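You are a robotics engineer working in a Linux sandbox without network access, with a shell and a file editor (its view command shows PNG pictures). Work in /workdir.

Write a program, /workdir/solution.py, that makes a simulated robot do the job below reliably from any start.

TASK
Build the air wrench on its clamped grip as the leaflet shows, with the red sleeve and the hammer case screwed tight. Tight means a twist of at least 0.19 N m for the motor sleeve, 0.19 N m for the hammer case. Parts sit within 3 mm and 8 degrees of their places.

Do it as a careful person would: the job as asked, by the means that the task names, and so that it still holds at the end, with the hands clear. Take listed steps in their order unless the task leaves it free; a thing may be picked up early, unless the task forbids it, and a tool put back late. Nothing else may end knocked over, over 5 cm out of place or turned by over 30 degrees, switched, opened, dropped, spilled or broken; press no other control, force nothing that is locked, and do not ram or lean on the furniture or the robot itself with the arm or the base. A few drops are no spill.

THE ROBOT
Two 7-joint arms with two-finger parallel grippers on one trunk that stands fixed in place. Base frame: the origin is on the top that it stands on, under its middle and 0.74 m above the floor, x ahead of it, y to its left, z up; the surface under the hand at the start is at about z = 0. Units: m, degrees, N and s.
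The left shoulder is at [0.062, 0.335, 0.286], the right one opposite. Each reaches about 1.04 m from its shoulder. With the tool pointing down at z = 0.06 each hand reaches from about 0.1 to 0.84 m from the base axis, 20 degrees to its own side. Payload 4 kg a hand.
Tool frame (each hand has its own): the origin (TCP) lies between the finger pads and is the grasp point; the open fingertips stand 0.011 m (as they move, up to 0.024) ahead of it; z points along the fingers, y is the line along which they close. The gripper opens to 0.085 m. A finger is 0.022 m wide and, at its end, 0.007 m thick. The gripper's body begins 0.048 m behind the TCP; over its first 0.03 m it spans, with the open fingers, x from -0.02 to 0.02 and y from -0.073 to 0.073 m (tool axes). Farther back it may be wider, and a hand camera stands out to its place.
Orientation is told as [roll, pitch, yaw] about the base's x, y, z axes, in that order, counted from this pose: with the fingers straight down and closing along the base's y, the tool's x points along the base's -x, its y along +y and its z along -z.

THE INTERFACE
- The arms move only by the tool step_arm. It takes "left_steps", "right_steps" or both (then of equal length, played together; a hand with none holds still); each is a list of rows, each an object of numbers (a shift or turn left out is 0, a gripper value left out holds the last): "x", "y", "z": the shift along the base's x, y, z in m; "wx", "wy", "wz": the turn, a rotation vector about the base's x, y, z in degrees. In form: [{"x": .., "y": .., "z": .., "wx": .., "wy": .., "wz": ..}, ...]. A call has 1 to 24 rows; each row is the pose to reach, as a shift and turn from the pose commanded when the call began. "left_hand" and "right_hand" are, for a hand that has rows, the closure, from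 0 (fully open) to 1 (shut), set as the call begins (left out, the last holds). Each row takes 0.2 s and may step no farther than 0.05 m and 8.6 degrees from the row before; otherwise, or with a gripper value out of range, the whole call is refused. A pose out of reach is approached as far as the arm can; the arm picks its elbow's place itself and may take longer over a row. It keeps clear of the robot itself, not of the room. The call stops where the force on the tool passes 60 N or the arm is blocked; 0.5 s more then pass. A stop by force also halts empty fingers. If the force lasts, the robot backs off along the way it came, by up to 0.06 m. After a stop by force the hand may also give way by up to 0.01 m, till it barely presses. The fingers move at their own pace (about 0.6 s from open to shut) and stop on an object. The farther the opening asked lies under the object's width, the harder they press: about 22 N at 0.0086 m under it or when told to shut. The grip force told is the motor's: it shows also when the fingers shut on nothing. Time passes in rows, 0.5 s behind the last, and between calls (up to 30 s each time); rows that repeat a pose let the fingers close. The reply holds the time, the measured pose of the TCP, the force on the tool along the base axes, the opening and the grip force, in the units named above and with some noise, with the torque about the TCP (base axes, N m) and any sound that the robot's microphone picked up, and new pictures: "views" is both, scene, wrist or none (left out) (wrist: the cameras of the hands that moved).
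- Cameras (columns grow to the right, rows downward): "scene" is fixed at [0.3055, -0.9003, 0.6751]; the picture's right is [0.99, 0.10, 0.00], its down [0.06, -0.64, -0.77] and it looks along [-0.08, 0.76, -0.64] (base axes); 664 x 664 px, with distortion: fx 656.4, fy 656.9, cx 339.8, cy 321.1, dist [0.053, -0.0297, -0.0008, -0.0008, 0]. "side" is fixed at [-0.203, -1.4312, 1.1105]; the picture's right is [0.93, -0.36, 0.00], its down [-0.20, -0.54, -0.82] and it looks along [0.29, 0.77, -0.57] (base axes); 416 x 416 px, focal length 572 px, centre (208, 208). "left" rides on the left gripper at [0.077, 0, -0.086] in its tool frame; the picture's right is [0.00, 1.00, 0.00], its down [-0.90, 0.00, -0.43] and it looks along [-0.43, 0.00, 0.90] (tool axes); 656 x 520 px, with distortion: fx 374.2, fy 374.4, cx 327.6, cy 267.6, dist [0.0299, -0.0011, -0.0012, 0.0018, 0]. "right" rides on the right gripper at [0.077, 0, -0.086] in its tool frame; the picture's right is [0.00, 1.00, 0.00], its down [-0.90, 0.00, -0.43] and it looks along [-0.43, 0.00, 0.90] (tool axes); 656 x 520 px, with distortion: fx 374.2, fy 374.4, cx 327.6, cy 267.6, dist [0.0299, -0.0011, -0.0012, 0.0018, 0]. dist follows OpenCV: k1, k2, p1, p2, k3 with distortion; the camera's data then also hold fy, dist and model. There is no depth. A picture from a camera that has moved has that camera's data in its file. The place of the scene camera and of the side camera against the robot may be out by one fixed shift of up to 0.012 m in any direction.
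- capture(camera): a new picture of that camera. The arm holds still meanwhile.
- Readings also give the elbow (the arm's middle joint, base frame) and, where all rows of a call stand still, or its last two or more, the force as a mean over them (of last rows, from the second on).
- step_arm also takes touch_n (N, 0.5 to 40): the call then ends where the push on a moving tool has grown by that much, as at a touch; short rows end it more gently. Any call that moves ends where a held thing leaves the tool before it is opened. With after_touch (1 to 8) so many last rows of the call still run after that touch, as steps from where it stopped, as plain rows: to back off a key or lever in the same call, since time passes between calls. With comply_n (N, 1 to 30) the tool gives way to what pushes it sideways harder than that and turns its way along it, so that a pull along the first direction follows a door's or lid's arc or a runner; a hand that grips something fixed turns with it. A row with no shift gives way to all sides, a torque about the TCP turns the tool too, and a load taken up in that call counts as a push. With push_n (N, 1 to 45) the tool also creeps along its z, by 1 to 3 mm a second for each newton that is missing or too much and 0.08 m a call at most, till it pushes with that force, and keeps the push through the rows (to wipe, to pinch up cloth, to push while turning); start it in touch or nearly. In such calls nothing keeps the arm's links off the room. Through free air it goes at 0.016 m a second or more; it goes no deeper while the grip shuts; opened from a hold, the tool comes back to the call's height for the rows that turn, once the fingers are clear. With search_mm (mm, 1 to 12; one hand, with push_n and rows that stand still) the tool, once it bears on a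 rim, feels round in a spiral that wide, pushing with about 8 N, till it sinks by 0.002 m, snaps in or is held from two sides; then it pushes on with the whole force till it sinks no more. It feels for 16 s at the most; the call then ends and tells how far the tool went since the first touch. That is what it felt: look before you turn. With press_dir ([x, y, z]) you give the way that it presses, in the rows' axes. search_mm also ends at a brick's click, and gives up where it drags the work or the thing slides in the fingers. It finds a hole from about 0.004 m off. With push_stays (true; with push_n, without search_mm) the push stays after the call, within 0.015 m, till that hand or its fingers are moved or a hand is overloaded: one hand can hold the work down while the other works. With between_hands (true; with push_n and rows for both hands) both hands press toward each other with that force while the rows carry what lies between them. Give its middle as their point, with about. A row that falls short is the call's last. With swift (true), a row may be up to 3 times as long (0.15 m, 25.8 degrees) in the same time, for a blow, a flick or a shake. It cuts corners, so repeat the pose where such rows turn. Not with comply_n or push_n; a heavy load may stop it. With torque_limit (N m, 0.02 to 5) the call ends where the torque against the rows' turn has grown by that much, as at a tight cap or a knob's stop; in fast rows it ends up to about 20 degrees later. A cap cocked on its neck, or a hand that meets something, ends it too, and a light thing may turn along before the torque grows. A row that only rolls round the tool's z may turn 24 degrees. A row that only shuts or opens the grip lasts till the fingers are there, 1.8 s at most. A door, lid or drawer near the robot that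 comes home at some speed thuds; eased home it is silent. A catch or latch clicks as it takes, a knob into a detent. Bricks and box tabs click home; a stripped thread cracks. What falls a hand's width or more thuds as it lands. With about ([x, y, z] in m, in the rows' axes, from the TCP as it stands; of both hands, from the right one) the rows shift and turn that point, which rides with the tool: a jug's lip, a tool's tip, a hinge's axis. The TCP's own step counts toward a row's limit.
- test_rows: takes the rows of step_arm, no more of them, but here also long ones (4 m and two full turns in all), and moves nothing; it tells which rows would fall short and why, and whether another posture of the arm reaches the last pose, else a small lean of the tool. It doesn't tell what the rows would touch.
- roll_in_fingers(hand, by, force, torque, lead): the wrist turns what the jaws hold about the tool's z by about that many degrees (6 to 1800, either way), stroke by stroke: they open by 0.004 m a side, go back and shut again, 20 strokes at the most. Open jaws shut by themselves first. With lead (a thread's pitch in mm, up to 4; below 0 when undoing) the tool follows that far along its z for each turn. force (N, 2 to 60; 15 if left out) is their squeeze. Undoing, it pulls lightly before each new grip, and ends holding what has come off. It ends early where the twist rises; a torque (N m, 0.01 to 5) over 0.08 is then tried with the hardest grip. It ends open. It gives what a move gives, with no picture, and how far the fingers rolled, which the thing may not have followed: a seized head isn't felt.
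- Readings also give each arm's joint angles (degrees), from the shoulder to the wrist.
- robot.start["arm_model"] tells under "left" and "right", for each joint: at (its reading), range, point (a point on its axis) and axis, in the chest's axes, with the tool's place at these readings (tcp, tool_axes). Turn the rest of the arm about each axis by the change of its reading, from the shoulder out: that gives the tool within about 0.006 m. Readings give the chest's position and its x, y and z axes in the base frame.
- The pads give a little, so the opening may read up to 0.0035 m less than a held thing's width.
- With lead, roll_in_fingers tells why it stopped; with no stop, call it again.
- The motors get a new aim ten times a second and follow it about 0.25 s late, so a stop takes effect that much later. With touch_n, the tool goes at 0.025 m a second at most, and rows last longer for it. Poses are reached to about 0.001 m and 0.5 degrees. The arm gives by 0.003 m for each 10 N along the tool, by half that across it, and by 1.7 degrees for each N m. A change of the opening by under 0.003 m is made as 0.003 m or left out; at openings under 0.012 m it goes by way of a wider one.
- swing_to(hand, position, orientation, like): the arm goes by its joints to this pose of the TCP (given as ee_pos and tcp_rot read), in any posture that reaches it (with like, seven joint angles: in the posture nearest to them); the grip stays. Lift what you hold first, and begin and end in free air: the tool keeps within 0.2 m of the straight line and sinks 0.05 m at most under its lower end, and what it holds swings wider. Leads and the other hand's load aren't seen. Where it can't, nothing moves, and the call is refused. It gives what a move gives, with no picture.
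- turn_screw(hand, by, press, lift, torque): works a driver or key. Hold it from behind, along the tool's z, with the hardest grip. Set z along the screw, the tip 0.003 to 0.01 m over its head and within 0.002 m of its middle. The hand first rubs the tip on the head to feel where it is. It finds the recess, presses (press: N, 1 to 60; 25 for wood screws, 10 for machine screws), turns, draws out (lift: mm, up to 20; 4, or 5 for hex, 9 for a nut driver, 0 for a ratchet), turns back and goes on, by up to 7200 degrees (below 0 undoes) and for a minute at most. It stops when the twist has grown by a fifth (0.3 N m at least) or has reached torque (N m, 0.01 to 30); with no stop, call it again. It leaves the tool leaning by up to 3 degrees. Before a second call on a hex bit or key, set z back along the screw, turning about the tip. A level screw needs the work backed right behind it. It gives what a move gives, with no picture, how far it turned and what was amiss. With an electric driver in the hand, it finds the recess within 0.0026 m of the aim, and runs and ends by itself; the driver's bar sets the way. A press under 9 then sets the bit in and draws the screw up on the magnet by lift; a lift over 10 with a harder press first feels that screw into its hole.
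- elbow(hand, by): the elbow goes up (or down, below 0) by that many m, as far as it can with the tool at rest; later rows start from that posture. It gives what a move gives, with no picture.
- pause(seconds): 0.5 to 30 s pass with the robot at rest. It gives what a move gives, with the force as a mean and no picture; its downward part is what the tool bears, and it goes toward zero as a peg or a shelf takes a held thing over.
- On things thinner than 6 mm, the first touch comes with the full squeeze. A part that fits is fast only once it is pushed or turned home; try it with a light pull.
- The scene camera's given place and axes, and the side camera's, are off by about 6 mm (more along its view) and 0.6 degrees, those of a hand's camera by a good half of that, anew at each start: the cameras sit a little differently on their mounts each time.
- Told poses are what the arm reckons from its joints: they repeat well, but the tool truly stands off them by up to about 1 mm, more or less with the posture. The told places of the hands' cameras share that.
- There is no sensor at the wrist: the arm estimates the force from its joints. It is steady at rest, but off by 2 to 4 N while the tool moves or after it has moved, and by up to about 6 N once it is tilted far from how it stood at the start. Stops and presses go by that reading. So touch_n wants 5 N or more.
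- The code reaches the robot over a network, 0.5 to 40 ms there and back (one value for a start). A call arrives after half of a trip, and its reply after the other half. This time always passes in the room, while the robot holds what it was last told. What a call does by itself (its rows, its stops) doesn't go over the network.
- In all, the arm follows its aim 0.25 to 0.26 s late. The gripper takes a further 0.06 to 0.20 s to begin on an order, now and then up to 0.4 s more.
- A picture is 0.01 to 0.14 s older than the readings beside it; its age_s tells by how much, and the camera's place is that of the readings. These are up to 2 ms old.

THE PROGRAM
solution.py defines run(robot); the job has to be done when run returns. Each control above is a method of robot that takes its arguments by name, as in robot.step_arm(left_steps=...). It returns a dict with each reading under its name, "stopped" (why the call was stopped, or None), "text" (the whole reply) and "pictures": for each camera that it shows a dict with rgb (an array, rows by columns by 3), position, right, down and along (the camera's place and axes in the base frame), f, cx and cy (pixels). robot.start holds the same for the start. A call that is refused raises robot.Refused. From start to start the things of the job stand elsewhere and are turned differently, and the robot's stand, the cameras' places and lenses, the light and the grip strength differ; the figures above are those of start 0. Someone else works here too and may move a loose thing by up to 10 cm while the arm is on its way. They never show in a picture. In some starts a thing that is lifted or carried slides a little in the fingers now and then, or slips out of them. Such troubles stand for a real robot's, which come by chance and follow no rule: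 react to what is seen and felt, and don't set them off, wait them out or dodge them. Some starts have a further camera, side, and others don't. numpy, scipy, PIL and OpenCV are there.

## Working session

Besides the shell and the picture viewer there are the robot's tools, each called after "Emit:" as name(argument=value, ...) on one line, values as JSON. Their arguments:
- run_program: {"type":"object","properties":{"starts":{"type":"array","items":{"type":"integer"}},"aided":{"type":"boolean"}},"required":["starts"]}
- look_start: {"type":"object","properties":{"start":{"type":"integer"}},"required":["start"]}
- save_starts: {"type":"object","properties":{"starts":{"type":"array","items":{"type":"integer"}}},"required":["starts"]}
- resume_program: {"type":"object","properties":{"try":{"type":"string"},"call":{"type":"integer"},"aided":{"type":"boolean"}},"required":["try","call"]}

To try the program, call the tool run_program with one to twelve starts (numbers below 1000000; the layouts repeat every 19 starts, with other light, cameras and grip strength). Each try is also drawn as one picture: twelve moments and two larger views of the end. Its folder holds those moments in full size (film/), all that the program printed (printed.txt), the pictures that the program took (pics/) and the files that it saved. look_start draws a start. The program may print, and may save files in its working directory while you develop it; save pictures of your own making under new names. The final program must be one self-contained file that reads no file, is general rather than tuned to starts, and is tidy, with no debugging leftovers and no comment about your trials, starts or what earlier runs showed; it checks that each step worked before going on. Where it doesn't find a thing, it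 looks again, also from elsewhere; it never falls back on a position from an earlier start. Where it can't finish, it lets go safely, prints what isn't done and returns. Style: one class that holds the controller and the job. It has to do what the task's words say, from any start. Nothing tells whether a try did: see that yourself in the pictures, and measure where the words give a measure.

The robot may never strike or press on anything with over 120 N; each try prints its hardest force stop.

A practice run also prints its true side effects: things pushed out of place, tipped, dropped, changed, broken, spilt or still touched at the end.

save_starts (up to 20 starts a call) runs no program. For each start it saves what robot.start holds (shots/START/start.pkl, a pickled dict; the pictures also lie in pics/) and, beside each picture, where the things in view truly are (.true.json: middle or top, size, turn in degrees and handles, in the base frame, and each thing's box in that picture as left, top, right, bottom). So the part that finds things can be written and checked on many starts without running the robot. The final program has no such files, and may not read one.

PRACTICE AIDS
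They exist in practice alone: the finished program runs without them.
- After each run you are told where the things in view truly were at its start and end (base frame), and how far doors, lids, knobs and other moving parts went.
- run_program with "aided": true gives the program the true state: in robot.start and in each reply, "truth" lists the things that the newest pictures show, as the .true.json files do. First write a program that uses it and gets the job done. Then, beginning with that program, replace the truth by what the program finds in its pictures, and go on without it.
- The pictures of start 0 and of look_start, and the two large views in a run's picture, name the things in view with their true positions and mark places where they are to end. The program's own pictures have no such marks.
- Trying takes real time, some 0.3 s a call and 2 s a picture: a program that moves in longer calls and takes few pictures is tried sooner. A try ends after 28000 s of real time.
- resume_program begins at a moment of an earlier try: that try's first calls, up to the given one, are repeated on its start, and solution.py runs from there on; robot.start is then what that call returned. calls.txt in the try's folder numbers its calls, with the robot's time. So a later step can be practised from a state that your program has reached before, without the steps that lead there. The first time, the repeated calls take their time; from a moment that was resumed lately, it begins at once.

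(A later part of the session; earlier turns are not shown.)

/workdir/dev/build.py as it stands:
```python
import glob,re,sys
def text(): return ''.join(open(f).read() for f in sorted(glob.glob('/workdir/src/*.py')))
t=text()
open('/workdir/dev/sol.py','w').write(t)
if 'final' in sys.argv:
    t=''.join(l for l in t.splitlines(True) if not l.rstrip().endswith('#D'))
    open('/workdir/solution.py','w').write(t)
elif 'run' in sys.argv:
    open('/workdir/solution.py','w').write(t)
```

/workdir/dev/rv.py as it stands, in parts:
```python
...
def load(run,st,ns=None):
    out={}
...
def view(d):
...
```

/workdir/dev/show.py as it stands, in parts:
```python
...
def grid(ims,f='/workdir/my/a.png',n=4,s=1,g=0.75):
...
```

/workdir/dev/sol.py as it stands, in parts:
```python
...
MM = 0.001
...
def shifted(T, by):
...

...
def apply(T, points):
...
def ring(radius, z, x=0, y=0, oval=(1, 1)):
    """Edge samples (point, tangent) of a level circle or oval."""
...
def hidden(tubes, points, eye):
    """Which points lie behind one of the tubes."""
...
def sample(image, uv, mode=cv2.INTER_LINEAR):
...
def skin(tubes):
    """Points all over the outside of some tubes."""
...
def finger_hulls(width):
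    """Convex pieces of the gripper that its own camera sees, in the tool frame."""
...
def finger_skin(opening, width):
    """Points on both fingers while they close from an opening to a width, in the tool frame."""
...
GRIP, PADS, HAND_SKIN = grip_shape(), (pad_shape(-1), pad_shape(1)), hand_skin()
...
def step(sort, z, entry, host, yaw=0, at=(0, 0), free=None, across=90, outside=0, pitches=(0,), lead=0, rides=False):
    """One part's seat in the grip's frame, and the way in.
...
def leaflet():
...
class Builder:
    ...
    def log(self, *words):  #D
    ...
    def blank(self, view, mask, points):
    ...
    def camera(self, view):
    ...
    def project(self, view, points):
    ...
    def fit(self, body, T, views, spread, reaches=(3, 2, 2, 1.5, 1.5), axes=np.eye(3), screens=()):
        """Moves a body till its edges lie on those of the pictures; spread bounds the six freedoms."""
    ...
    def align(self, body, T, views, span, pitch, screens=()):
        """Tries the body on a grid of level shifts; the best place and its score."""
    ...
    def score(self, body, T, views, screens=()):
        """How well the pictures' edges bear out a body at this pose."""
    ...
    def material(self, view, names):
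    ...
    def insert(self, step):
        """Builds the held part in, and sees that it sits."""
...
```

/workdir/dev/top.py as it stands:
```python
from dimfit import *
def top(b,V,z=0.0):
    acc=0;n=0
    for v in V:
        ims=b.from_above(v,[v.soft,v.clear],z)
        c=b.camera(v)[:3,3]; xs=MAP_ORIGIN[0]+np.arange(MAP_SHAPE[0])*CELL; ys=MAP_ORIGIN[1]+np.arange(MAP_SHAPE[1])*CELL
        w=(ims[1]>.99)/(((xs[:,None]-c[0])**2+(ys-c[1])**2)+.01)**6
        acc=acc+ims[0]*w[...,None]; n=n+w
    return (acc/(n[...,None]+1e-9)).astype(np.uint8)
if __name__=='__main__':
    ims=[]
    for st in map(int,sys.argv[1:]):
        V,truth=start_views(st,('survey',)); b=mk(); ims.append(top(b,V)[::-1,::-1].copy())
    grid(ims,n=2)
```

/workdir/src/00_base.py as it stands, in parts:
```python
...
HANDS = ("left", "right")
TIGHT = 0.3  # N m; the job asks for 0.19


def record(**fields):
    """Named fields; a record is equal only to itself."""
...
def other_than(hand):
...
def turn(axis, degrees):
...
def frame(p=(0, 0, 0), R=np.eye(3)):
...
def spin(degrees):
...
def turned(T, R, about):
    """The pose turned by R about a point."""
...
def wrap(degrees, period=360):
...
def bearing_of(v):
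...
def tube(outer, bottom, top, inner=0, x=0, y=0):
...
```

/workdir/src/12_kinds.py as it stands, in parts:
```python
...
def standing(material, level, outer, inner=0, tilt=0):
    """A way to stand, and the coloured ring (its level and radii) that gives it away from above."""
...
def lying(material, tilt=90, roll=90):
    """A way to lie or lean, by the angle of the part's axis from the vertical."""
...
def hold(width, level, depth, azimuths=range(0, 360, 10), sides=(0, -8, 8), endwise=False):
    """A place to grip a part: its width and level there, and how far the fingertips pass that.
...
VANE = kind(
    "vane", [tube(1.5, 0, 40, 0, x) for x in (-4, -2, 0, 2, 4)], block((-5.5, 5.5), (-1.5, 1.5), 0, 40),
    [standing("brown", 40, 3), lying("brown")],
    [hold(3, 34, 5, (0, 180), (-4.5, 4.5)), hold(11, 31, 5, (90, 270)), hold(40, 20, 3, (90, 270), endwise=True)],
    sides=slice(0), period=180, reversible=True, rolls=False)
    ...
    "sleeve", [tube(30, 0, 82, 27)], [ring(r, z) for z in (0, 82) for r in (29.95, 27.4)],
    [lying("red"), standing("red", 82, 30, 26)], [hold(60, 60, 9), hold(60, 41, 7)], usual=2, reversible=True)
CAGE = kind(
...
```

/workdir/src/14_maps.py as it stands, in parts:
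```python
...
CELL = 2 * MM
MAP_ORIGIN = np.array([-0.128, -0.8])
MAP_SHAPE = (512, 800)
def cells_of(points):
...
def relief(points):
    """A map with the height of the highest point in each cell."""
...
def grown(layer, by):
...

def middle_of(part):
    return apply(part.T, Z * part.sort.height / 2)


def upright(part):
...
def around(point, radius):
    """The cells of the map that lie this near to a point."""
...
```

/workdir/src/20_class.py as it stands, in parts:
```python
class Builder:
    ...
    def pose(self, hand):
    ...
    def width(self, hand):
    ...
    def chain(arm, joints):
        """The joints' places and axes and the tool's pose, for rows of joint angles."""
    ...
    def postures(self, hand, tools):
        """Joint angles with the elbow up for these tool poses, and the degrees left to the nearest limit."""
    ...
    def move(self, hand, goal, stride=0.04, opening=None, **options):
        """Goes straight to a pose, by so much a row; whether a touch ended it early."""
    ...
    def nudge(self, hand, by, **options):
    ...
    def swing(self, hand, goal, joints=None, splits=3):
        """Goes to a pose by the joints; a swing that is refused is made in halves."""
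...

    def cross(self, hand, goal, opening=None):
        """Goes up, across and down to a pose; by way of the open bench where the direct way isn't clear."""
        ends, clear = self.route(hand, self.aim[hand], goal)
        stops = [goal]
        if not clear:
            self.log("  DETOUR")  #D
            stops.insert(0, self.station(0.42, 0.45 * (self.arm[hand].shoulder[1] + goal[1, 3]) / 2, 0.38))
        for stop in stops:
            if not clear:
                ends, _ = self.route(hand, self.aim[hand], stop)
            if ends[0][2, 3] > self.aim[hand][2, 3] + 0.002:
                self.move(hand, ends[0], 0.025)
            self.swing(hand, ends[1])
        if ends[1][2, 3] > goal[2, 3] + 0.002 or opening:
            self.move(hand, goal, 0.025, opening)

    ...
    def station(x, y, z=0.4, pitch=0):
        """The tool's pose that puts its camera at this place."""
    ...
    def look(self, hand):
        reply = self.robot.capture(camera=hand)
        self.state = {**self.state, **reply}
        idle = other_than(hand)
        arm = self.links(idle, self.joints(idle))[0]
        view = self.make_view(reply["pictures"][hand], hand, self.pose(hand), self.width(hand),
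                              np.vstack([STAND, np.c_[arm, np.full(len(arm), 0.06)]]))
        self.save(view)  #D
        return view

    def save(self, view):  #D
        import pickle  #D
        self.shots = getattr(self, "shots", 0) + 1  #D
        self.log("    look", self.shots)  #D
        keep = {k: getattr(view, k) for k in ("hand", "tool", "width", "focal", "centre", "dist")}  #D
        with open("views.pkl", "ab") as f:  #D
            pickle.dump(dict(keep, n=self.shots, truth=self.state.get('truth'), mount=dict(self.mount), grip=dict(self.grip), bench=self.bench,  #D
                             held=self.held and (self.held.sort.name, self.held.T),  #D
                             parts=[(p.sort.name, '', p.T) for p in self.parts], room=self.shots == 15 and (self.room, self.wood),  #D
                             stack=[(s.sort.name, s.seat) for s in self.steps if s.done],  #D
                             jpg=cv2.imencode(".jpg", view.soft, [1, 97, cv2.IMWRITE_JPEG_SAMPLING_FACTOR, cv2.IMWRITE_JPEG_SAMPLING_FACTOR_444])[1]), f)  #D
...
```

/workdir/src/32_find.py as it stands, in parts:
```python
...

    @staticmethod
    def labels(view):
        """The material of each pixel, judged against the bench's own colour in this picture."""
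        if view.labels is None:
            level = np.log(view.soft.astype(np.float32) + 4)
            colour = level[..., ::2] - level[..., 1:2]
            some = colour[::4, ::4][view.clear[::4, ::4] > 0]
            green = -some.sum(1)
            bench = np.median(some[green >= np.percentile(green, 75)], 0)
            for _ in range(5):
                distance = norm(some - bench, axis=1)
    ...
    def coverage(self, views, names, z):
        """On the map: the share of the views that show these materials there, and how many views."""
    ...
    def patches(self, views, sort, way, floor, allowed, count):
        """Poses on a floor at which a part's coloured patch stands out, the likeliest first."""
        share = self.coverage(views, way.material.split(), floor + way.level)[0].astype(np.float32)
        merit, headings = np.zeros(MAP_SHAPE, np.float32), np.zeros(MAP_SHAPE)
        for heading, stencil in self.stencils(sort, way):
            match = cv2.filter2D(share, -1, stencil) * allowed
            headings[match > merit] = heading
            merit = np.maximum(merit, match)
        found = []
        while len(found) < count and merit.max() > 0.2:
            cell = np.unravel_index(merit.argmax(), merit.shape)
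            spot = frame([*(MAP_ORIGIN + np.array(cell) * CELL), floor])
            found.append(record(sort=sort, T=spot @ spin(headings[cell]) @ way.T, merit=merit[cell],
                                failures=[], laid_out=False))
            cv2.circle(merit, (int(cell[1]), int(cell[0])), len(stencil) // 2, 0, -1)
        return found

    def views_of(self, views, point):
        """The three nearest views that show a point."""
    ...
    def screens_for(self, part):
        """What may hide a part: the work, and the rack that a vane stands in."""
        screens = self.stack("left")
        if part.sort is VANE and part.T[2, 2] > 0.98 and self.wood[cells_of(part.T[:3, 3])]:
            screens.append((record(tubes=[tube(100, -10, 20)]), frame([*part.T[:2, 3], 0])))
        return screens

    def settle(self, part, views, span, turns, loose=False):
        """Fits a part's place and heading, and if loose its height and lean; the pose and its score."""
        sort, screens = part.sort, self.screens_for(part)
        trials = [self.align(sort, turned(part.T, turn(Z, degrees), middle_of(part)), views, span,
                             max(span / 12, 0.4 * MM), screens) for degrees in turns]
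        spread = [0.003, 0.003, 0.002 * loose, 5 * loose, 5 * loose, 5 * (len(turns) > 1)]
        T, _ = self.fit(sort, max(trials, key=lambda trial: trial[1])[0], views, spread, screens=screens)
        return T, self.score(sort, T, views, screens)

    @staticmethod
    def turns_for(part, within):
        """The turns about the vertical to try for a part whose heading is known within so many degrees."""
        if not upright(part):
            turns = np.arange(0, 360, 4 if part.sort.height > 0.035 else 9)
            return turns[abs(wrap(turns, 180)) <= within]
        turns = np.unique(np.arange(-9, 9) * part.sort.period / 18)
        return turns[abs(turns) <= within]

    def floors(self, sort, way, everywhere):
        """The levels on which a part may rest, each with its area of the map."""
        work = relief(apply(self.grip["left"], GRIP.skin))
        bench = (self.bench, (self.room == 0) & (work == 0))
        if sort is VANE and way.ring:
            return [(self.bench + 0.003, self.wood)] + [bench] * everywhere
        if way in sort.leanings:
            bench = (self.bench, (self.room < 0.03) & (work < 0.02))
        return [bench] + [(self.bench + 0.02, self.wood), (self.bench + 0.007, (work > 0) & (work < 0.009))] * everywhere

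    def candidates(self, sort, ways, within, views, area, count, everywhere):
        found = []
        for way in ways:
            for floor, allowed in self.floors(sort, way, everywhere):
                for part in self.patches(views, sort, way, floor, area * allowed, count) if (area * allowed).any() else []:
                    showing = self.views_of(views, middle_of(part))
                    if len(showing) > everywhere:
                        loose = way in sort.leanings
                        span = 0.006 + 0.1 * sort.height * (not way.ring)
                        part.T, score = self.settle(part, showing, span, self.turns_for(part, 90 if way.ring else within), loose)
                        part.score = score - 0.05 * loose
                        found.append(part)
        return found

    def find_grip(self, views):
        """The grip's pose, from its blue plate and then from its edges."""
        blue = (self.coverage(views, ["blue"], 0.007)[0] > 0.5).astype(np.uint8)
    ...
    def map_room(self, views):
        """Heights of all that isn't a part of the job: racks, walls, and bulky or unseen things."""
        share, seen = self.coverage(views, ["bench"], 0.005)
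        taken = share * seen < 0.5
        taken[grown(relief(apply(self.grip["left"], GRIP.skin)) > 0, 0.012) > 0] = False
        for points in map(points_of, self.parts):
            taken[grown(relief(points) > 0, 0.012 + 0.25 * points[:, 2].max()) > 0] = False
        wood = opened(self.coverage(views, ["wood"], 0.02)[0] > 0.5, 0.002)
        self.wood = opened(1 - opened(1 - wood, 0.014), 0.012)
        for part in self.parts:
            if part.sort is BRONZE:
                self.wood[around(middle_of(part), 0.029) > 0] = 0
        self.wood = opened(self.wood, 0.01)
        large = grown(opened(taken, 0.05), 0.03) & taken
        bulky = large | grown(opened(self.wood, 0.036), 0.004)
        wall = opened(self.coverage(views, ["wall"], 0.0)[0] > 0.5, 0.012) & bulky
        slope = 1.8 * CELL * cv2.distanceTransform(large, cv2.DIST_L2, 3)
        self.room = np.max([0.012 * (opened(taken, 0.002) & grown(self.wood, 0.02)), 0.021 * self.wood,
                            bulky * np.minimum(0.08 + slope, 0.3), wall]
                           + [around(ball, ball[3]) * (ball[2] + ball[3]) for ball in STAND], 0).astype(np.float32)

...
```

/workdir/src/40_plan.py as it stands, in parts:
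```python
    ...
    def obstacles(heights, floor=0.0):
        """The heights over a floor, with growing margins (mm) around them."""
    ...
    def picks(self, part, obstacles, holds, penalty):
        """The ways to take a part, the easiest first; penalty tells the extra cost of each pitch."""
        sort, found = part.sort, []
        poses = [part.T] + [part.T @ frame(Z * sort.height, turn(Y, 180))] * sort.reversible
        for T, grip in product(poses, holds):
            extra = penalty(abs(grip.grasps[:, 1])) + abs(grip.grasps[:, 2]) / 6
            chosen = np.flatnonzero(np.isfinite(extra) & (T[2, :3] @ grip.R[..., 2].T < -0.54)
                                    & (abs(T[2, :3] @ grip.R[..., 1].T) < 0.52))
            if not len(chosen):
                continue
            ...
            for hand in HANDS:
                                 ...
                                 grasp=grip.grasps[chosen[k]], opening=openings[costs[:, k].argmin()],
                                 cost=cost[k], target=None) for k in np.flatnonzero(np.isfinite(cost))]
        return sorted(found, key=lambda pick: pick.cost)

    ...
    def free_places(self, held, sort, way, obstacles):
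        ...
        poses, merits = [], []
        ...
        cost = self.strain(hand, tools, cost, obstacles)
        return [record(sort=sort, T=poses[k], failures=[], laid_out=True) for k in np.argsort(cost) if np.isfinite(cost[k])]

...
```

```bash
cd /workdir; cat > dev/stats.py <<'E'
import sys,glob,re,collections,numpy as np
S=collections.defaultdict(lambda:collections.defaultdict(list))
for f in sorted(glob.glob(f'/workdir/runs/{int(sys.argv[1]):03d}_start*/log.txt')):
    name=None
    for l in open(f):
        w=l.split()
        if len(w)<3: continue
        if w[1]=='PICK': name=w[2]
        if w[1]=='seen': 
            k=3 if re.match(r'-?\d',w[3]) else 4; S[name]['seen'].append(float(w[k]))
        if w[1] in('held','sight','check'): S[name][w[1]].append(float(w[2]))
for n,d in S.items():
    print('%-9s'%n,' | '.join('%s n%d '%(k,len(v))+' '.join('%.2f'%x for x in sorted(v)[:4])+' m%.2f'%np.median(v) for k,v in d.items()))
E
python3 dev/stats.py 11; grep -h SLID runs/011_start*/log.txt | cut -c1-80 | head -50; cat dev/plantest.py | head -30; cat dev/dimfit.py | head -40
```

```text
bearing   seen n28 0.30 0.34 0.35 0.35 m0.38 | held n25 0.32 0.33 0.34 0.34 m0.40 | sight n19 0.64 0.65 0.66 0.67 m0.72 | check n19 0.33 0.33 0.33 0.33 m0.35
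bronze    seen n10 0.43 0.47 0.49 0.49 m0.52 | held n10 0.46 0.50 0.50 0.50 m0.51 | sight n10 0.69 0.71 0.72 0.76 m0.77 | check n10 0.45 0.47 0.49 0.49 m0.52
rotor     seen n11 0.38 0.39 0.39 0.41 m0.42 | held n11 0.28 0.41 0.41 0.43 m0.44 | sight n10 0.68 0.69 0.71 0.71 m0.72 | check n10 0.45 0.48 0.48 0.49 m0.50
cylinder  seen n12 0.03 0.40 0.42 0.42 m0.45 | held n11 0.37 0.37 0.40 0.42 m0.45 | sight n10 0.61 0.65 0.68 0.69 m0.71 | check n10 0.43 0.44 0.44 0.45 m0.46
vane      seen n66 0.17 0.31 0.32 0.34 m0.43 | sight n59 0.56 0.57 0.59 0.60 m0.68 | check n59 0.00 0.00 0.00 0.00 m0.30
alloy     seen n12 0.48 0.50 0.50 0.51 m0.54 | held n12 0.29 0.34 0.34 0.38 m0.42 | sight n9 0.51 0.58 0.61 0.62 m0.64 | check n9 0.50 0.51 0.51 0.52 m0.53
sleeve    seen n24 0.04 0.04 0.19 0.37 m0.46 | held n20 0.04 0.12 0.29 0.34 m0.41 | sight n9 0.72 0.72 0.73 0.73 m0.74 | check n7 0.39 0.41 0.41 0.41 m0.41
cage      seen n20 0.41 0.41 0.41 0.41 m0.42 | held n20 0.47 0.47 0.48 0.51 m0.54 | sight n7 0.57 0.61 0.63 0.63 m0.63 | check n7 0.45 0.46 0.46 0.47 m0.47
pin       seen n16 0.23 0.23 0.37 0.38 m0.46 | held n16 0.22 0.28 0.28 0.30 m0.34 | sight n14 0.62 0.64 0.65 0.65 m0.67 | check n14 0.35 0.35 0.37 0.37 m0.38
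bush      seen n9 0.42 0.45 0.45 0.45 m0.47 | held n9 0.32 0.38 0.40 0.41 m0.41 | sight n7 0.59 0.67 0.69 0.71 m0.71 | check n7 0.30 0.33 0.36 0.37 m0.37
spring    seen n7 0.26 0.30 0.30 0.33 m0.33 | held n7 0.18 0.20 0.23 0.23 m0.23 | sight n7 0.67 0.68 0.73 0.75 m0.75 | check n7 0.32 0.33 0.33 0.33 m0.33
anvil     seen n15 0.11 0.13 0.13 0.16 m0.21 | held n11 0.10 0.13 0.13 0.13 m0.19 | sight n6 0.38 0.51 0.59 0.60 m0.59 | check n6 0.10 0.10 0.17 0.24 m0.21
case      seen n36 0.04 0.06 0.13 0.17 m0.22 | held n61 -0.00 0.01 0.02 0.02 m0.09 | sight n34 0.56 0.58 0.59 0.61 m0.69 | check n4 0.14 0.16 0.17 0.19 m0.17
717   SLID 0.30 [-0.0 0.1 0.3] [0.0 -5.1 -0.0]
744   SLID 0.41 [-0.2 -0.0 1.7] [0.0 0.4 -0.1]
780   SLID 0.21 [0.2 0.3 -0.5] [-0.0 9.6 0.4]
1373   SLID 0.21 [-0.1 -0.0 7.0] [0.0 5.8 0.0]
1441   SLID 0.08 [1.1 -0.0 -0.1] [0.0 -17.2 0.0]
1572   SLID 0.18 [-3.6 -0.1 3.7] [-0.0 -0.1 -0.0]
1602   SLID 0.22 [-0.7 0.0 2.3] [-0.0 0.8 0.0]
1996   SLID 0.07 [-0.2 -0.0 0.6] [-0.0 5.3 -0.0]
2420   SLID 0.15 [-1.2 -0.0 0.9] [-0.0 -4.0 0.0]
2488   SLID 0.11 [0.6 -0.0 -0.5] [-0.0 4.1 -0.0]
2584   SLID 0.15 [0.0 0.0 6.2] [0.0 5.5 0.0]
2789   SLID 0.21 [-6.0 -0.0 4.7] [-0.0 4.2 -0.0]
1038   SLID 0.19 [-3.0 0.2 2.4] [-0.0 -0.1 0.3]
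1262   SLID 0.22 [-0.2 0.0 -0.4] [0.0 -4.4 -0.0]
621   SLID 0.09 [-0.1 -0.0 0.2] [-0.0 5.2 -0.0]
922   SLID 0.24 [-3.0 0.0 2.9] [-0.0 9.8 0.1]
1045   SLID 0.27 [-0.4 -0.1 1.8] [-0.0 0.4 0.0]
1207   SLID 0.19 [-0.2 0.1 5.2] [-0.0 4.9 -0.0]
1346   SLID 0.10 [0.6 0.2 -0.0] [0.1 9.3 0.0]
124   SLID 0.37 [-1.1 0.0 0.9] [0.0 -3.8 -0.0]
769   SLID 0.26 [-0.5 0.6 2.1] [-0.0 -0.8 -0.8]
803   SLID 0.21 [-5.8 0.2 4.4] [0.0 -4.7 0.3]
941   SLID 0.25 [-3.9 0.1 4.7] [0.0 1.3 -0.0]
181   SLID 0.50 [-0.8 0.2 6.6] [0.0 0.6 -0.6]
451   SLID 0.38 [-2.2 0.0 2.1] [0.0 0.2 0.0]
841   SLID 0.31 [0.3 -0.7 2.8] [-0.0 7.1 1.1]
798   SLID 0.28 [1.9 -0.5 1.2] [-0.1 15.3 0.5]
897   SLID 0.17 [-1.0 -0.0 2.7] [0.0 0.8 0.0]
from top import *
import time
class FakeRobot:
    def __init__(s,st): s.start=pickle.load(open(f'../shots/{st}/start.pkl','rb'))
def setup(st):
    V,truth=start_views(st,('survey',)); b=Builder(FakeRobot(st)); b.mount={h:N0.copy() for h in HANDS}; b.log=lambda *a:None
    g=b.find_grip(V); b.grip={h:g for h in HANDS}; b.take_stock(V); return b
if __name__=='__main__':
  for st in map(int,sys.argv[1:]):
    t0=time.time(); b=setup(st); o='%.0fs %s'%(time.time()-t0,[k.name for k in b.wanted()]); t0=time.time()
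    def co(p,k,s):
        global o
        if k.target or k.cost>3: o+=' | %s %s w%d p%d s%d %.1f%s'%(p.sort.name[:4],k.hand[0],k.hold.width*1e3,k.grasp[1],k.grasp[2],k.cost,'>%d'%np.degrees(np.arccos(k.target.T[2,2].clip(-1,1))) if k.target else '')
        b.parts.remove(p)
        if k.target: b.parts.append(k.target)
        else: s.done=True
    b.carry_out=co; b.seek=lambda s:None
    while not b.make_room(): pass
    o+=' ||'
    for s in b.steps:
        try:
            for _ in range(6):
                if b.advance(s): break
            else: o+=' LOOP'; s.done=True
        except Exception as e:
            if not isinstance(e,(InterruptedError,RuntimeError)): raise
            o+=' | NONE '+s.sort.name; s.done=True; b.trail=None
    print(st,'%.0fs'%(time.time()-t0),o,flush=True)
from sol import *
Record=record
import pickle,sys
from show import grid
np.set_printoptions(precision=2,suppress=True,linewidth=170)
a_=math.radians(25.5); N0=frame([.077,0,-.086],np.c_[[0,1,0],[-math.cos(a_),0,-math.sin(a_)],[-math.sin(a_),0,math.cos(a_)]])
BALLS=np.array([[.06,y,z,.047] for y in(-.33,.33) for z in np.arange(.02,.34,.03)]+[[0,0,z,.045] for z in(.02,.05,.08)]+[[0,0,z,.025] for z in np.arange(.1,.4,.02)])
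def mk():
    b=Builder.__new__(Builder); b.mount={h:N0.copy() for h in HANDS}; return b
def vs(b,d,tag,h=None): return [b.make_view(p,p['hand'],p['tool'],p['width'],BALLS) for p in d['views'] if p['tag']==tag and h in(None,p['hand'])]
def nud(x): return frame(x[:3],Rotation.from_rotvec(x[3:],degrees=True).as_matrix())
def twist(T,x): return frame(T[:3,3]+x[:3],Rotation.from_rotvec(x[3:],degrees=True).as_matrix()@T[:3,:3])
def draw(b,v,body,T,s=3,reach=2,pad=12,**kw):
    P,uv,n=b.outline(v,body,T,**kw); off,w=b.find_edges(v,uv,n,reach)
    box=np.r_[uv.min(0)-pad,uv.max(0)+pad].astype(int).clip(0,[655,519,655,519])
    im=cv2.resize(v.soft[box[1]:box[3],box[0]:box[2]],None,fx=s,fy=s,interpolation=cv2.INTER_CUBIC)
    for p,k,o in zip((uv-box[:2]+.5)*s-.5,w,off): cv2.circle(im,(int(p[0]*8),int(p[1]*8)),7,(0,255,255) if k>0.4 and abs(o)<0.8 else (255,0,255),-1,cv2.LINE_AA,3)
    return im
def dimstep(b,fn,D,items,reach,keys=None,**kw):
    "items: (view,T). returns normal-equation rows for dims by finite differences"
    keys=keys or list(D); Js,rs,ws=[],[],[]
    for v,T in items:
        eye=apply(inv(T),b.camera(v)[:3,3])
        def S(D):
            body=fn(Record(**D)); return np.vstack([body.edges]+[flanks(s,eye) for s in body.sides]),body
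        s0,body=S(D); P=apply(T,s0[:,:3]); uv=b.project(v,P); n=unit(b.project(v,P+1e-4*s0[:,3:]@T[:3,:3].T)-uv)[:,::-1]*[1,-1]
        ok=~hidden(body.tubes,s0[:,:3],eye)
        if not kw.get('on_hand'): ok&=sample(v.free,uv[None],cv2.INTER_NEAREST)[0]>0
        if ok.sum()<3: continue
        off,w=b.find_edges(v,uv[ok],n[ok],reach); J=[]
        for k in keys:
            for e in(1e-4,-1e-4):
                s1=S({**D,k:D[k]+e})[0]
                if len(s1)==len(s0): break
            J.append(((b.project(v,apply(T,s1[:,:3]))-uv)*n).sum(1)[ok]/e)
        Js.append(np.array(J).T); rs.append(off); ws.append(w)
    return np.vstack(Js),np.concatenate(rs),np.concatenate(ws)
import json
def jview(b,f,width=0.085):
    d=json.load(open(f+'.json')); d['rgb']=cv2.imread(f+'.png')[:,:,::-1].copy(); h=f.split('_')[-1]
```

```bash
cd /workdir; python3 dev/build.py; cd dev; cat > t.py <<'E'
from rv import *
import collections
R=collections.defaultdict(lambda:([],[]))
for st in (0,1,12,13,16,17,18):
    L=open(f'/workdir/runs/011_start{st}/log.txt').read().split('\n'); ns=[int(L[k-1].split()[-1]) for k,l in enumerate(L) if '  check' in l]
    D=load(11,st,ns); steps=leaflet()
    for k,n in enumerate(ns):
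        d=D[n]; b,v=view(d); g=d['grip'][d['hand']]
        last=D[ns[-1]]['stack']
        seats=[s for _,s in last]+[s.seat for s in steps[len(last):]]
        seats=[d['stack'][j][1] if j<len(d['stack']) else s for j,s in enumerate(seats)]
        for j,slot in((k,0),(k+1,1)):
            if j>=len(steps): continue
            scr=[(GRIP,g)]+[(steps[i].sort,g@seats[i]) for i in range(j)]
            sc=max(b.align(steps[j].sort,shifted(g@seats[j],Z*r*MM),[v],.0008,.0004,scr)[1] for r in range(-2,3))
            R[j,steps[j].sort.name][slot].append(sc)
for k,(p,a) in R.items(): print(k,'present',np.sort(p),'absent',np.sort(a))
E
python3 t.py
```

```text
(0, 'bearing') present [0.33 0.33 0.34 0.34 0.37 0.37 0.37] absent []
(1, 'bronze plate') present [0.45 0.47 0.49 0.52 0.52 0.52 0.54] absent [0.18 0.2  0.2  0.23 0.24 0.24 0.25]
(2, 'rotor') present [0.4  0.41 0.44 0.48 0.48 0.5  0.5 ] absent [0.01 0.02 0.02 0.03 0.03 0.03 0.04]
(3, 'cylinder') present [0.42 0.43 0.44 0.46 0.47 0.48 0.5 ] absent [0.13 0.15 0.15 0.16 0.16 0.17 0.23]
(4, 'vane') present [0.   0.24 0.27 0.32 0.32 0.33 0.35] absent [0.28 0.3  0.31 0.32 0.32 0.32 0.35]
(5, 'vane') present [0.   0.   0.   0.28 0.29 0.3  0.31] absent [0.27 0.3  0.31 0.32 0.32 0.32 0.37]
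(6, 'vane') present [0.  0.  0.  0.  0.  0.  0.3] absent [0.26 0.28 0.29 0.3  0.35 0.35 0.36]
(7, 'vane') present [0. 0. 0. 0. 0. 0. 0.] absent [0.21 0.21 0.23 0.24 0.26 0.27 0.29]
(8, 'vane') present [0.29 0.3  0.31 0.32 0.33 0.33 0.37] absent [0.26 0.29 0.33 0.35 0.35 0.37 0.38]
(9, 'vane') present [0.   0.29 0.3  0.32 0.34 0.34 0.36] absent [0.27 0.27 0.27 0.27 0.32 0.34 0.36]
(10, 'alloy plate') present [0.5  0.52 0.52 0.53 0.53 0.56 0.58] absent [0.15 0.16 0.16 0.17 0.18 0.19 0.2 ]
(11, 'bearing') present [0.33 0.35 0.36 0.37 0.37 0.38 0.38] absent [0.16 0.17 0.18 0.2  0.21 0.22 0.25]
(12, 'sleeve') present [0.39 0.41 0.41 0.41 0.42 0.44 0.47] absent [0.1  0.1  0.11 0.11 0.12 0.12 0.14]
(13, 'cage') present [0.45 0.46 0.47 0.47 0.47 0.52 0.52] absent [0.04 0.04 0.05 0.05 0.05 0.06 0.08]
(14, 'pin') present [0.3  0.37 0.37 0.38 0.38 0.39 0.4 ] absent [0.18 0.2  0.2  0.21 0.23 0.24 0.25]
(15, 'pin') present [0.35 0.37 0.37 0.38 0.38 0.39 0.4 ] absent [0.17 0.18 0.19 0.2  0.21 0.26 0.32]
(16, 'bush') present [0.3  0.33 0.35 0.37 0.37 0.38 0.38] absent [0.01 0.04 0.04 0.04 0.07 0.2  0.24]
(17, 'spring') present [0.32 0.32 0.33 0.33 0.34 0.34 0.34] absent [0.17 0.2  0.21 0.21 0.23 0.23 0.24]
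(18, 'anvil') present [0.09 0.12 0.13 0.29 0.39 0.44] absent [0.04 0.05 0.06 0.06 0.07 0.09 0.12]
(19, 'case') present [0.33 0.34 0.34 0.35] absent [0.02 0.1  0.13 0.13 0.15 0.17]
```

```bash
cd /workdir/dev; cat > t.py <<'E'
from rv import *
ims=[]
for st in (0,13,17):
    L=open(f'/workdir/runs/011_start{st}/log.txt').read().split('\n'); ns=[int(L[k-1].split()[-1]) for k,l in enumerate(L) if '  check' in l]
    D=load(11,st,ns)
    for k,z in((5,92),(8,92),(14,152),(16,152),(17,152)):
        d=D[ns[k]]; b,v=view(d); g=d['grip'][d['hand']]; c=b.project(v,apply(g,[0,0,z*MM])).astype(int)
        ims.append(cv2.resize(cv2.copyMakeBorder(v.soft,90,90,90,90,0)[c[1]:c[1]+180,c[0]:c[0]+180],None,fx=1.8,fy=1.8,interpolation=cv2.INTER_CUBIC))
grid(ims,n=5,s=1)
E
python3 t.py
```

```text
(no output)
```

View /workdir/my/a.png

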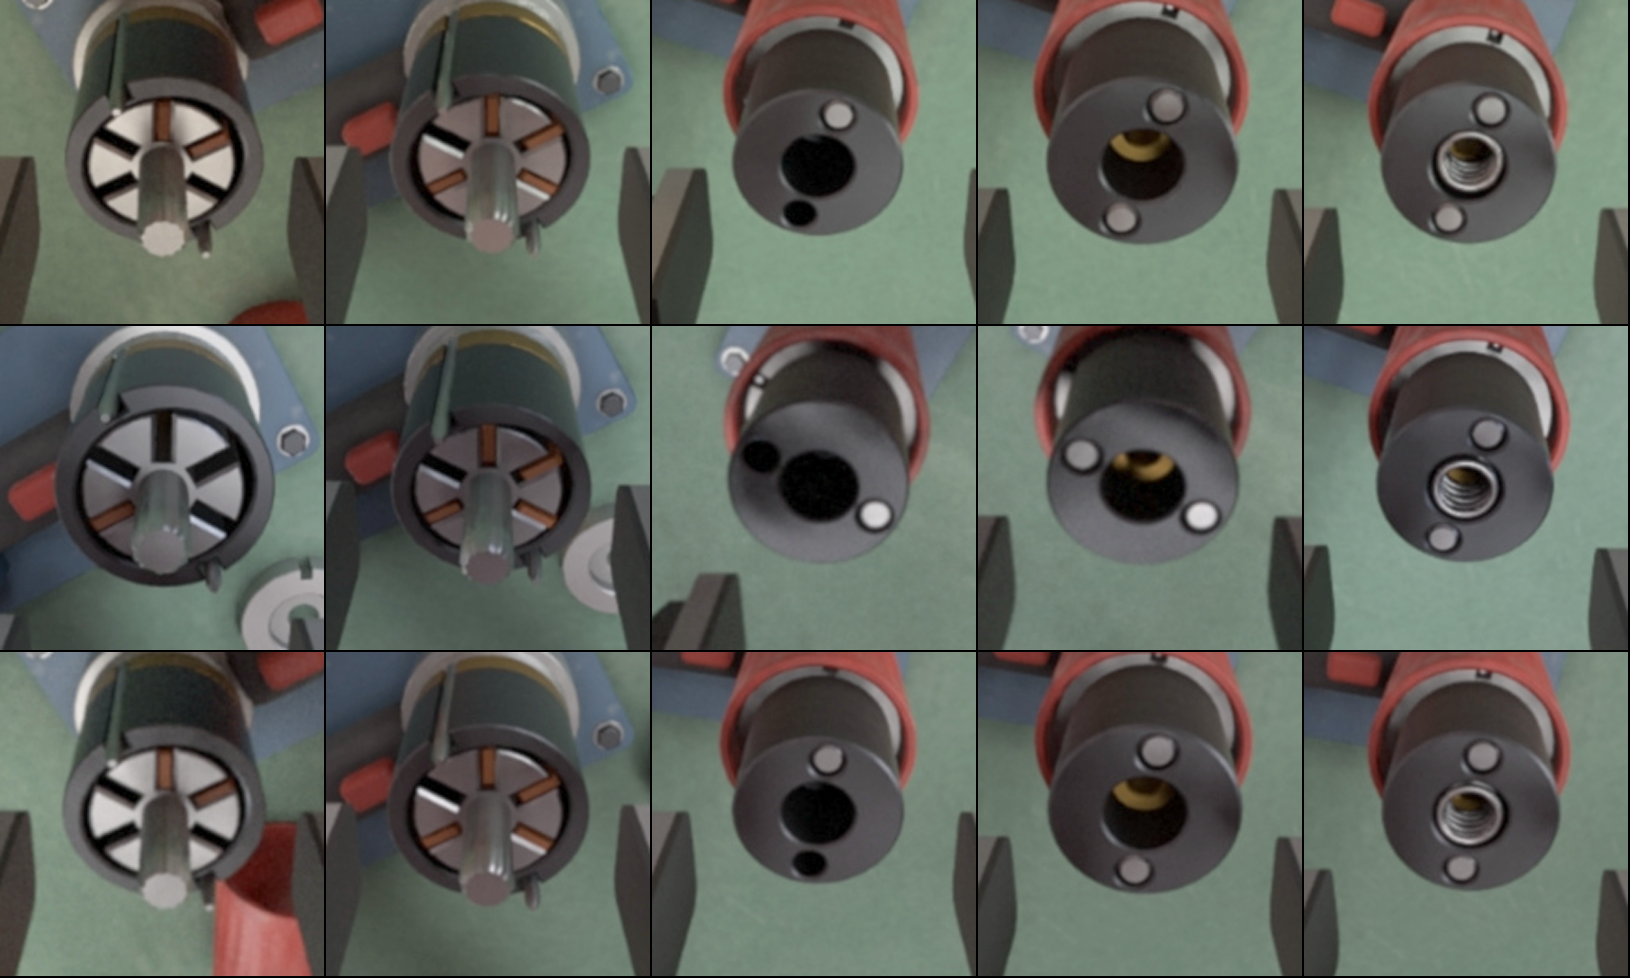

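```bash
cd /workdir/dev; cat > t.py <<'E'
from rv import *
import collections
R=collections.defaultdict(lambda:([],[]))
def shows(b,v,sort,T,scr):
    way=sort.ways[0]; r=norm(sort.skin[:,:2],axis=1)/MM
    P=apply(T,sort.skin[(sort.skin[:,2]>sort.height-1e-5)&(r<way.ring[0])&(r>way.ring[1])]); eye=b.camera(v)[:3,3]
    for o,pl in scr: P=P[~hidden(o.tubes,apply(inv(pl),P),apply(inv(pl),eye))]
    if len(P)<5: return -1
    uv=b.project(v,P)[None]
    lit=v.soft.max(2)>0.5*np.median(v.soft)
    return sample(b.material(v,way.material.split())&lit,uv,cv2.INTER_NEAREST).mean()
for st in (0,1,12,13,14,15,16,17,18):
    L=open(f'/workdir/runs/011_start{st}/log.txt').read().split('\n'); ns=[int(L[k-1].split()[-1]) for k,l in enumerate(L) if '  check' in l]
    D=load(11,st,ns); steps=leaflet()
    for k,n in enumerate(ns):
        d=D[n]; b,v=view(d); g=d['grip'][d['hand']]
        last=D[ns[-1]]['stack']
        seats=[s for _,s in last]+[s.seat for s in steps[len(last):]]
        seats=[d['stack'][j][1] if j<len(d['stack']) else s for j,s in enumerate(seats)]
        for j,slot in((k,0),(k+1,1)):
            if j>=len(steps) or steps[j].bears: continue
            scr=[(GRIP,g)]+[(steps[i].sort,g@seats[i]) for i in range(j)]
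            R[j,steps[j].sort.name][slot].append(shows(b,v,steps[j].sort,g@seats[j],scr))
for k,(p,a) in R.items(): print(k,'present',np.sort(p),'absent',np.sort(a))
E
python3 t.py
```

```text
(4, 'vane') present [-1.    0.2   0.2   0.29  0.39  0.49  0.51  0.71  0.85] absent [0. 0. 0. 0. 0. 0. 0. 0. 0.]
(5, 'vane') present [-1.   -1.   -1.   -1.    0.29  0.63  0.63  0.76  0.83] absent [0. 0. 0. 0. 0. 0. 0. 0. 0.]
(6, 'vane') present [-1.   -1.   -1.   -1.   -1.   -1.   -1.   -1.    0.88] absent [0. 0. 0. 0. 0. 0. 0. 0. 0.]
(7, 'vane') present [-1.   -1.   -1.   -1.   -1.   -1.   -1.   -1.    0.66] absent [0. 0. 0. 0. 0. 0. 0. 0. 0.]
(8, 'vane') present [0.2  0.37 0.66 0.73 0.78 0.85 0.88 0.9  0.95] absent [0. 0. 0. 0. 0. 0. 0. 0. 0.]
(9, 'vane') present [-1.    0.2   0.29  0.44  0.56  0.68  0.73  0.76  0.78] absent [0. 0. 0. 0. 0. 0. 0. 0. 0.]
(11, 'bearing') present [0.86 0.94 0.95 0.96 0.98 0.99 0.99 0.99 1.  ] absent [0.   0.   0.01 0.02 0.03 0.04 0.05 0.07 0.15]
(14, 'pin') present [0.76 0.79 0.79 0.91 0.94 0.97 1.  ] absent [0. 0. 0. 0. 0. 0. 0.]
(15, 'pin') present [0.82 0.94 0.97 0.97 1.   1.   1.  ] absent [0. 0. 0. 0. 0. 0. 0.]
(16, 'bush') present [0.52 0.63 0.71 0.71 0.74 0.75 0.93] absent [0. 0. 0. 0. 0. 0. 0.]
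(17, 'spring') present [0.35 0.44 0.59 0.64 0.67 0.7  0.8 ] absent [0. 0. 0. 0. 0. 0. 0.]
```

```bash
cd /workdir; cp -r src src_v2; cat > dev/edit1.py <<'E'
import re
def sub(f,a,b,n=1):
    p='/workdir/src/'+f; t=open(p).read(); assert t.count(a)>=1,(f,a); assert n==0 or t.count(a)==n,(f,a,t.count(a)); open(p,'w').write(t.replace(a,b))
def method(f,name,new):
    p='/workdir/src/'+f; t=open(p).read()
    m=re.search(r'(    @staticmethod\n)?    def %s\(.*?(?=\n\n(?:    def |    @|    # --|\ndef )|\n  #D\n|\n*\Z)'%name,t,re.S); assert m,name
    open(p,'w').write(t[:m.start()]+new.strip('\n')+t[m.end():])
E
cat > dev/t.py <<'E'
from edit1 import *
sub('12_kinds.py','''[lying("red"), standing("red", 82, 30, 26)], [hold(60, 60, 9), hold(60, 41, 7)], usual=2, reversible=True)''',
'''[lying("red"), standing("red", 82, 30, 26), standing("red", 82, 30, 26, 180)],
    [hold(60, 60, 9), hold(60, 41, 7)], usual=2, reversible=True)''')
sub('14_maps.py','''def middle_of(part):''','''def loose_part(sort, T, **facts):
    """A part at rest. laid_out: the robot put it there; sure: its ends, though they look alike, are told apart."""
    return record(**{"sort": sort, "T": T, "failures": [], "laid_out": False, "sure": False, **facts})


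def end_for_end(sort, T):
    return T @ frame(Z * sort.height, turn(Y, 180))


def middle_of(part):''')
sub('00_base.py','''TIGHT = 0.3  # N m; the job asks for 0.19
''','''TIGHT = 0.3  # N m; the job asks for 0.19
RACK = 0.0165  # the height of the wooden racks
''')
method('20_class.py','route','''
    def route(self, hand, goal):
        """By how much both ends of a swing are best raised, and whether it then clears all that is known."""
        start, idle = self.aim[hand], other_than(hand)
        points = [finger_skin(self.width(hand), self.width(hand))[::3], HAND_SKIN[::2]]
        if self.held and self.held.hand == hand:
            points.append(apply(self.held.T, self.held.sort.skin[::9]))
        heights = self.heights()
        tall = heights * (heights > 0.31)
        ceiling = np.maximum(grown(heights - tall, 0.02).clip(0.04, None) + 0.02, grown(tall, 0.004))
        other_arm = np.vstack([self.links(idle, self.joints(idle))[0], self.pose(idle)[:3, 3]])
        drift = self.joints(hand) - self.postures(hand, start[None])[0]
        options = []
        for lifts in sorted(product((0, 0.03, 0.06, 0.1, 0.15, 0.21, 0.28), repeat=2), key=sum):
            joints, spare = self.postures(hand, shifted(np.array([start, goal]), np.outer(lifts, Z)))
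            path = np.linspace(joints[0] + drift[0], joints[1], 40)
            swept = apply(self.chain(self.arm[hand], path)[2], np.vstack(points))
            fouls = (swept[..., 2] < ceiling[cells_of(swept)]).sum() + 1000 * (spare[np.array(lifts) > 0] < 2).sum()
            if idle not in self.parked:
                fouls += 6 * (norm(swept[::2, ::3, None] - other_arm, axis=3) < 0.1).sum()
            options.append((fouls, lifts))
            if not fouls:
                break
        fouls, lifts = min(options, key=lambda option: option[0])
        return *lifts, not fouls

    def hop(self, hand, goal):
        """Goes up as far as needed, and swings to above a pose."""
        first, last, _ = self.route(hand, goal)
        for _ in range(3):
            if first:
                self.nudge(hand, Z * first, stride=0.025)
                first, last, _ = self.route(hand, goal)
        self.swing(hand, shifted(goal, Z * last))
''')
method('20_class.py','cross','''
    def cross(self, hand, goal, opening=None):
        """Goes up, across and down to a pose; by way of the open bench where the direct way isn't clear."""
        if not self.route(hand, goal)[2]:
            self.log("  DETOUR")  #D
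            idle_near = other_than(hand) not in self.parked
            y = 0.45 * (self.arm[hand].shoulder[1] + goal[1, 3]) / 2
            self.hop(hand, self.rest[hand] if idle_near else self.station(0.42, y, 0.38))
        self.hop(hand, goal)
        if self.aim[hand][2, 3] > goal[2, 3] + 0.002 or opening:
            self.move(hand, goal, 0.025, opening)
''')
sub('20_class.py','''        self.save(view)  #D
        return view''','''        for hull in finger_hulls(self.width(idle))[1:] * (idle not in self.parked):
            self.blank(view, view.clear, apply(self.pose(idle), hull))
        self.save(view)  #D
        return view''')
sub('20_class.py','held=self.held and (self.held.sort.name, self.held.T),','held=self.held and (self.held.sort.name, self.held.T, self.pose(self.held.hand), self.held.hand),')
# finding
sub('32_find.py','''found.append(record(sort=sort, T=spot @ spin(headings[cell]) @ way.T, merit=merit[cell],
                                failures=[], laid_out=False))''','''found.append(loose_part(sort, spot @ spin(headings[cell]) @ way.T, merit=merit[cell]))''')
sub('32_find.py','tube(100, -10, 20)','tube(100, -10, RACK / MM)')
method('32_find.py','settle','''
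    def settle(self, part, views, span, turns, loose=False):
        """Fits a part's place, heading and roll, and if loose its height and lean; the pose and its score."""
        sort, screens = part.sort, self.screens_for(part)
        trials = [self.align(sort, turned(part.T, turn(Z, degrees), middle_of(part)), views, span,
                             max(span / 12, 0.4 * MM), screens) for degrees in turns]
        T = max(trials, key=lambda trial: trial[1])[0]
        rolls = bool(sort.period) and sort is not VANE and abs(T[2, 2]) < 0.3
        if rolls:
            trials = [self.align(sort, T @ spin(degrees), views, 0.0012, 0.0004, screens)
                      for degrees in np.arange(-15, 15) * sort.period / 30]
            T = max(trials, key=lambda trial: trial[1])[0]
        spread = [0.003, 0.003, 0.002 * loose, 5 * (loose or rolls), 5 * loose, 5 * (len(turns) > 1)]
        T, _ = self.fit(sort, T, views, spread, axes=turn(Z, bearing_of(T[:3, 2])), screens=screens)
        return T, self.score(sort, T, views, screens)
''')
method('32_find.py','turns_for','''
    @staticmethod
    def turns_for(part, within, either_end=False):
        """The turns about the vertical to try for a part whose heading is known within so many degrees."""
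        if not upright(part):
            turns = np.arange(0, 360, 4 if part.sort.height > 0.035 else 9)
            return turns[abs(wrap(turns, 180 if either_end else 360)) <= within]
        turns = np.unique(np.arange(-9, 9) * part.sort.period / 18)
        return turns[abs(turns) <= within]
''')
method('32_find.py','floors','''
    def floors(self, sort, way, everywhere):
        """The levels on which a part may rest, each with its area of the map."""
        grip = self.grip["left"]
        work = relief(np.vstack([apply(T, body.skin) for body, T in self.stack("left")]))
        floors = [(self.bench, (self.room == 0) & (work == 0))]
        if way in sort.leanings:
            floors = [(self.bench, (self.room < 0.03) & (work < 0.02))]
        if sort is VANE and way.ring:
            floors.insert(0, (self.bench + 0.003, self.wood))
        if not everywhere:
            return floors[:1]
        top = np.percentile(work[around(grip[:3, 3], 0.02) > 0], 60)
        return floors + [(self.bench + RACK, grown(self.wood, 0.004)), (top, around(grip[:3, 3], 0.025)),
                         (self.bench + 0.007, (work > 0) & (work < 0.009))]
''')
method('32_find.py','candidates','''
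    def candidates(self, sort, ways, within, views, area, count, everywhere):
        """Parts of a sort as they may rest in an area, each fitted and scored."""
        found = []
        for way in ways:
            loose, span = way in sort.leanings, 0.006 + 0.1 * sort.height * (not way.ring)
            for floor, allowed in self.floors(sort, way, everywhere):
                for part in self.patches(views, sort, way, floor, area * allowed, count):
                    showing = self.views_of(views, middle_of(part))
                    if len(showing) > everywhere:
                        turns = self.turns_for(part, 90 if way.ring else within, either_end=True)
                        part.T, score = self.settle(part, showing, span, turns, loose)
                        part.score = score - 0.05 * loose
                        found.append(part)
        return found
''')
sub('32_find.py','''        share = self.coverage(views, way.material.split(), floor + way.level)[0].astype(np.float32)
''','''        if not allowed.any():
            return []
        share = self.coverage(views, way.material.split(), floor + way.level)[0].astype(np.float32)
''')
sub('32_find.py','''        slope = 1.8 * CELL * cv2.distanceTransform(large, cv2.DIST_L2, 3)
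''','''        far = MAP_ORIGIN[0] + CELL * np.arange(MAP_SHAPE[0])[:, None] > 0.45
        behind_foot = cv2.dilate(np.cumsum(large * far, 0, np.float32), np.ones((1, 31), np.uint8))
        slope = 1.8 * CELL * large * np.maximum(cv2.distanceTransform(large, cv2.DIST_L2, 3), behind_foot)
''')
sub('32_find.py','0.021 * self.wood','RACK * self.wood')
sub('32_find.py','''self.coverage(views, ["wood"], 0.02)''','''self.coverage(views, ["wood"], RACK)''')
# planning
method('40_plan.py','stack','''
    def stack(self, hand, without=None):
        """The grip and what is built on it, as this hand sees their places."""
        grip = self.grip[hand]
        built = [step for step in self.steps if step.done and step is not without]
        return [(GRIP, grip)] + [(step.sort, grip @ step.seat) for step in built]
''')
method('40_plan.py','strain','''
    def strain(self, hand, tools, cost, obstacles, beside=None):
        """Adds how hard the arm reaches each pose, and one above it; infinite where it can't.

        The other hand stands at the pose beside, or else at rest.
        """
        idle = other_than(hand)
        idle = self.links(idle, self.postures(idle, (self.rest[idle] if beside is None else beside)[None])[0])[0]
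        cost = cost.copy()
        for height in (0.1, 0):
            live = np.isfinite(cost)
            if live.any():
                joints, spare = self.postures(hand, shifted(tools[live], Z * height))
                links = self.links(hand, joints)
                apart = norm(links[:, :, None] - idle, axis=3).min((1, 2))
                low = (links[:, :10, 2] - 0.05 < obstacles.coarse[cells_of(links[:, :10])]).any(1)
                effort = (abs(joints[:, 6]) / 600 + np.maximum(0, 25 - spare) / 25
                          + np.maximum(0, 25 - abs(joints[:, 5])) / 12 + np.maximum(0, 0.18 - apart) * 40)
                cost[live] += np.where((spare < 4) | (apart < 0.12) | low, np.inf, effort)
        return cost
''')
sub('40_plan.py','''[part.T] + [part.T @ frame(Z * sort.height, turn(Y, 180))] * sort.reversible''','''[part.T] + [end_for_end(sort, part.T)] * (sort.reversible and not part.sure)''')
sub('40_plan.py','''cost=cost[k], target=None) for k''','''cost=cost[k], sure=part.sure, target=None) for k''')
sub('40_plan.py','''        return [record(sort=sort, T=poses[k], failures=[], laid_out=True) for k in np.argsort(cost) if np.isfinite(cost[k])]''',
'''        return [loose_part(sort, poses[k], laid_out=True, sure=held.sure)
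                for k in np.argsort(cost) if np.isfinite(cost[k])]''')
E
cd dev; python3 t.py; cd ..; diff <(cat src_v2/*.py | grep -c "    def ") <(cat src/*.py | grep -c "    def ")
```

```text
1c1
< 107
---
> 108
```

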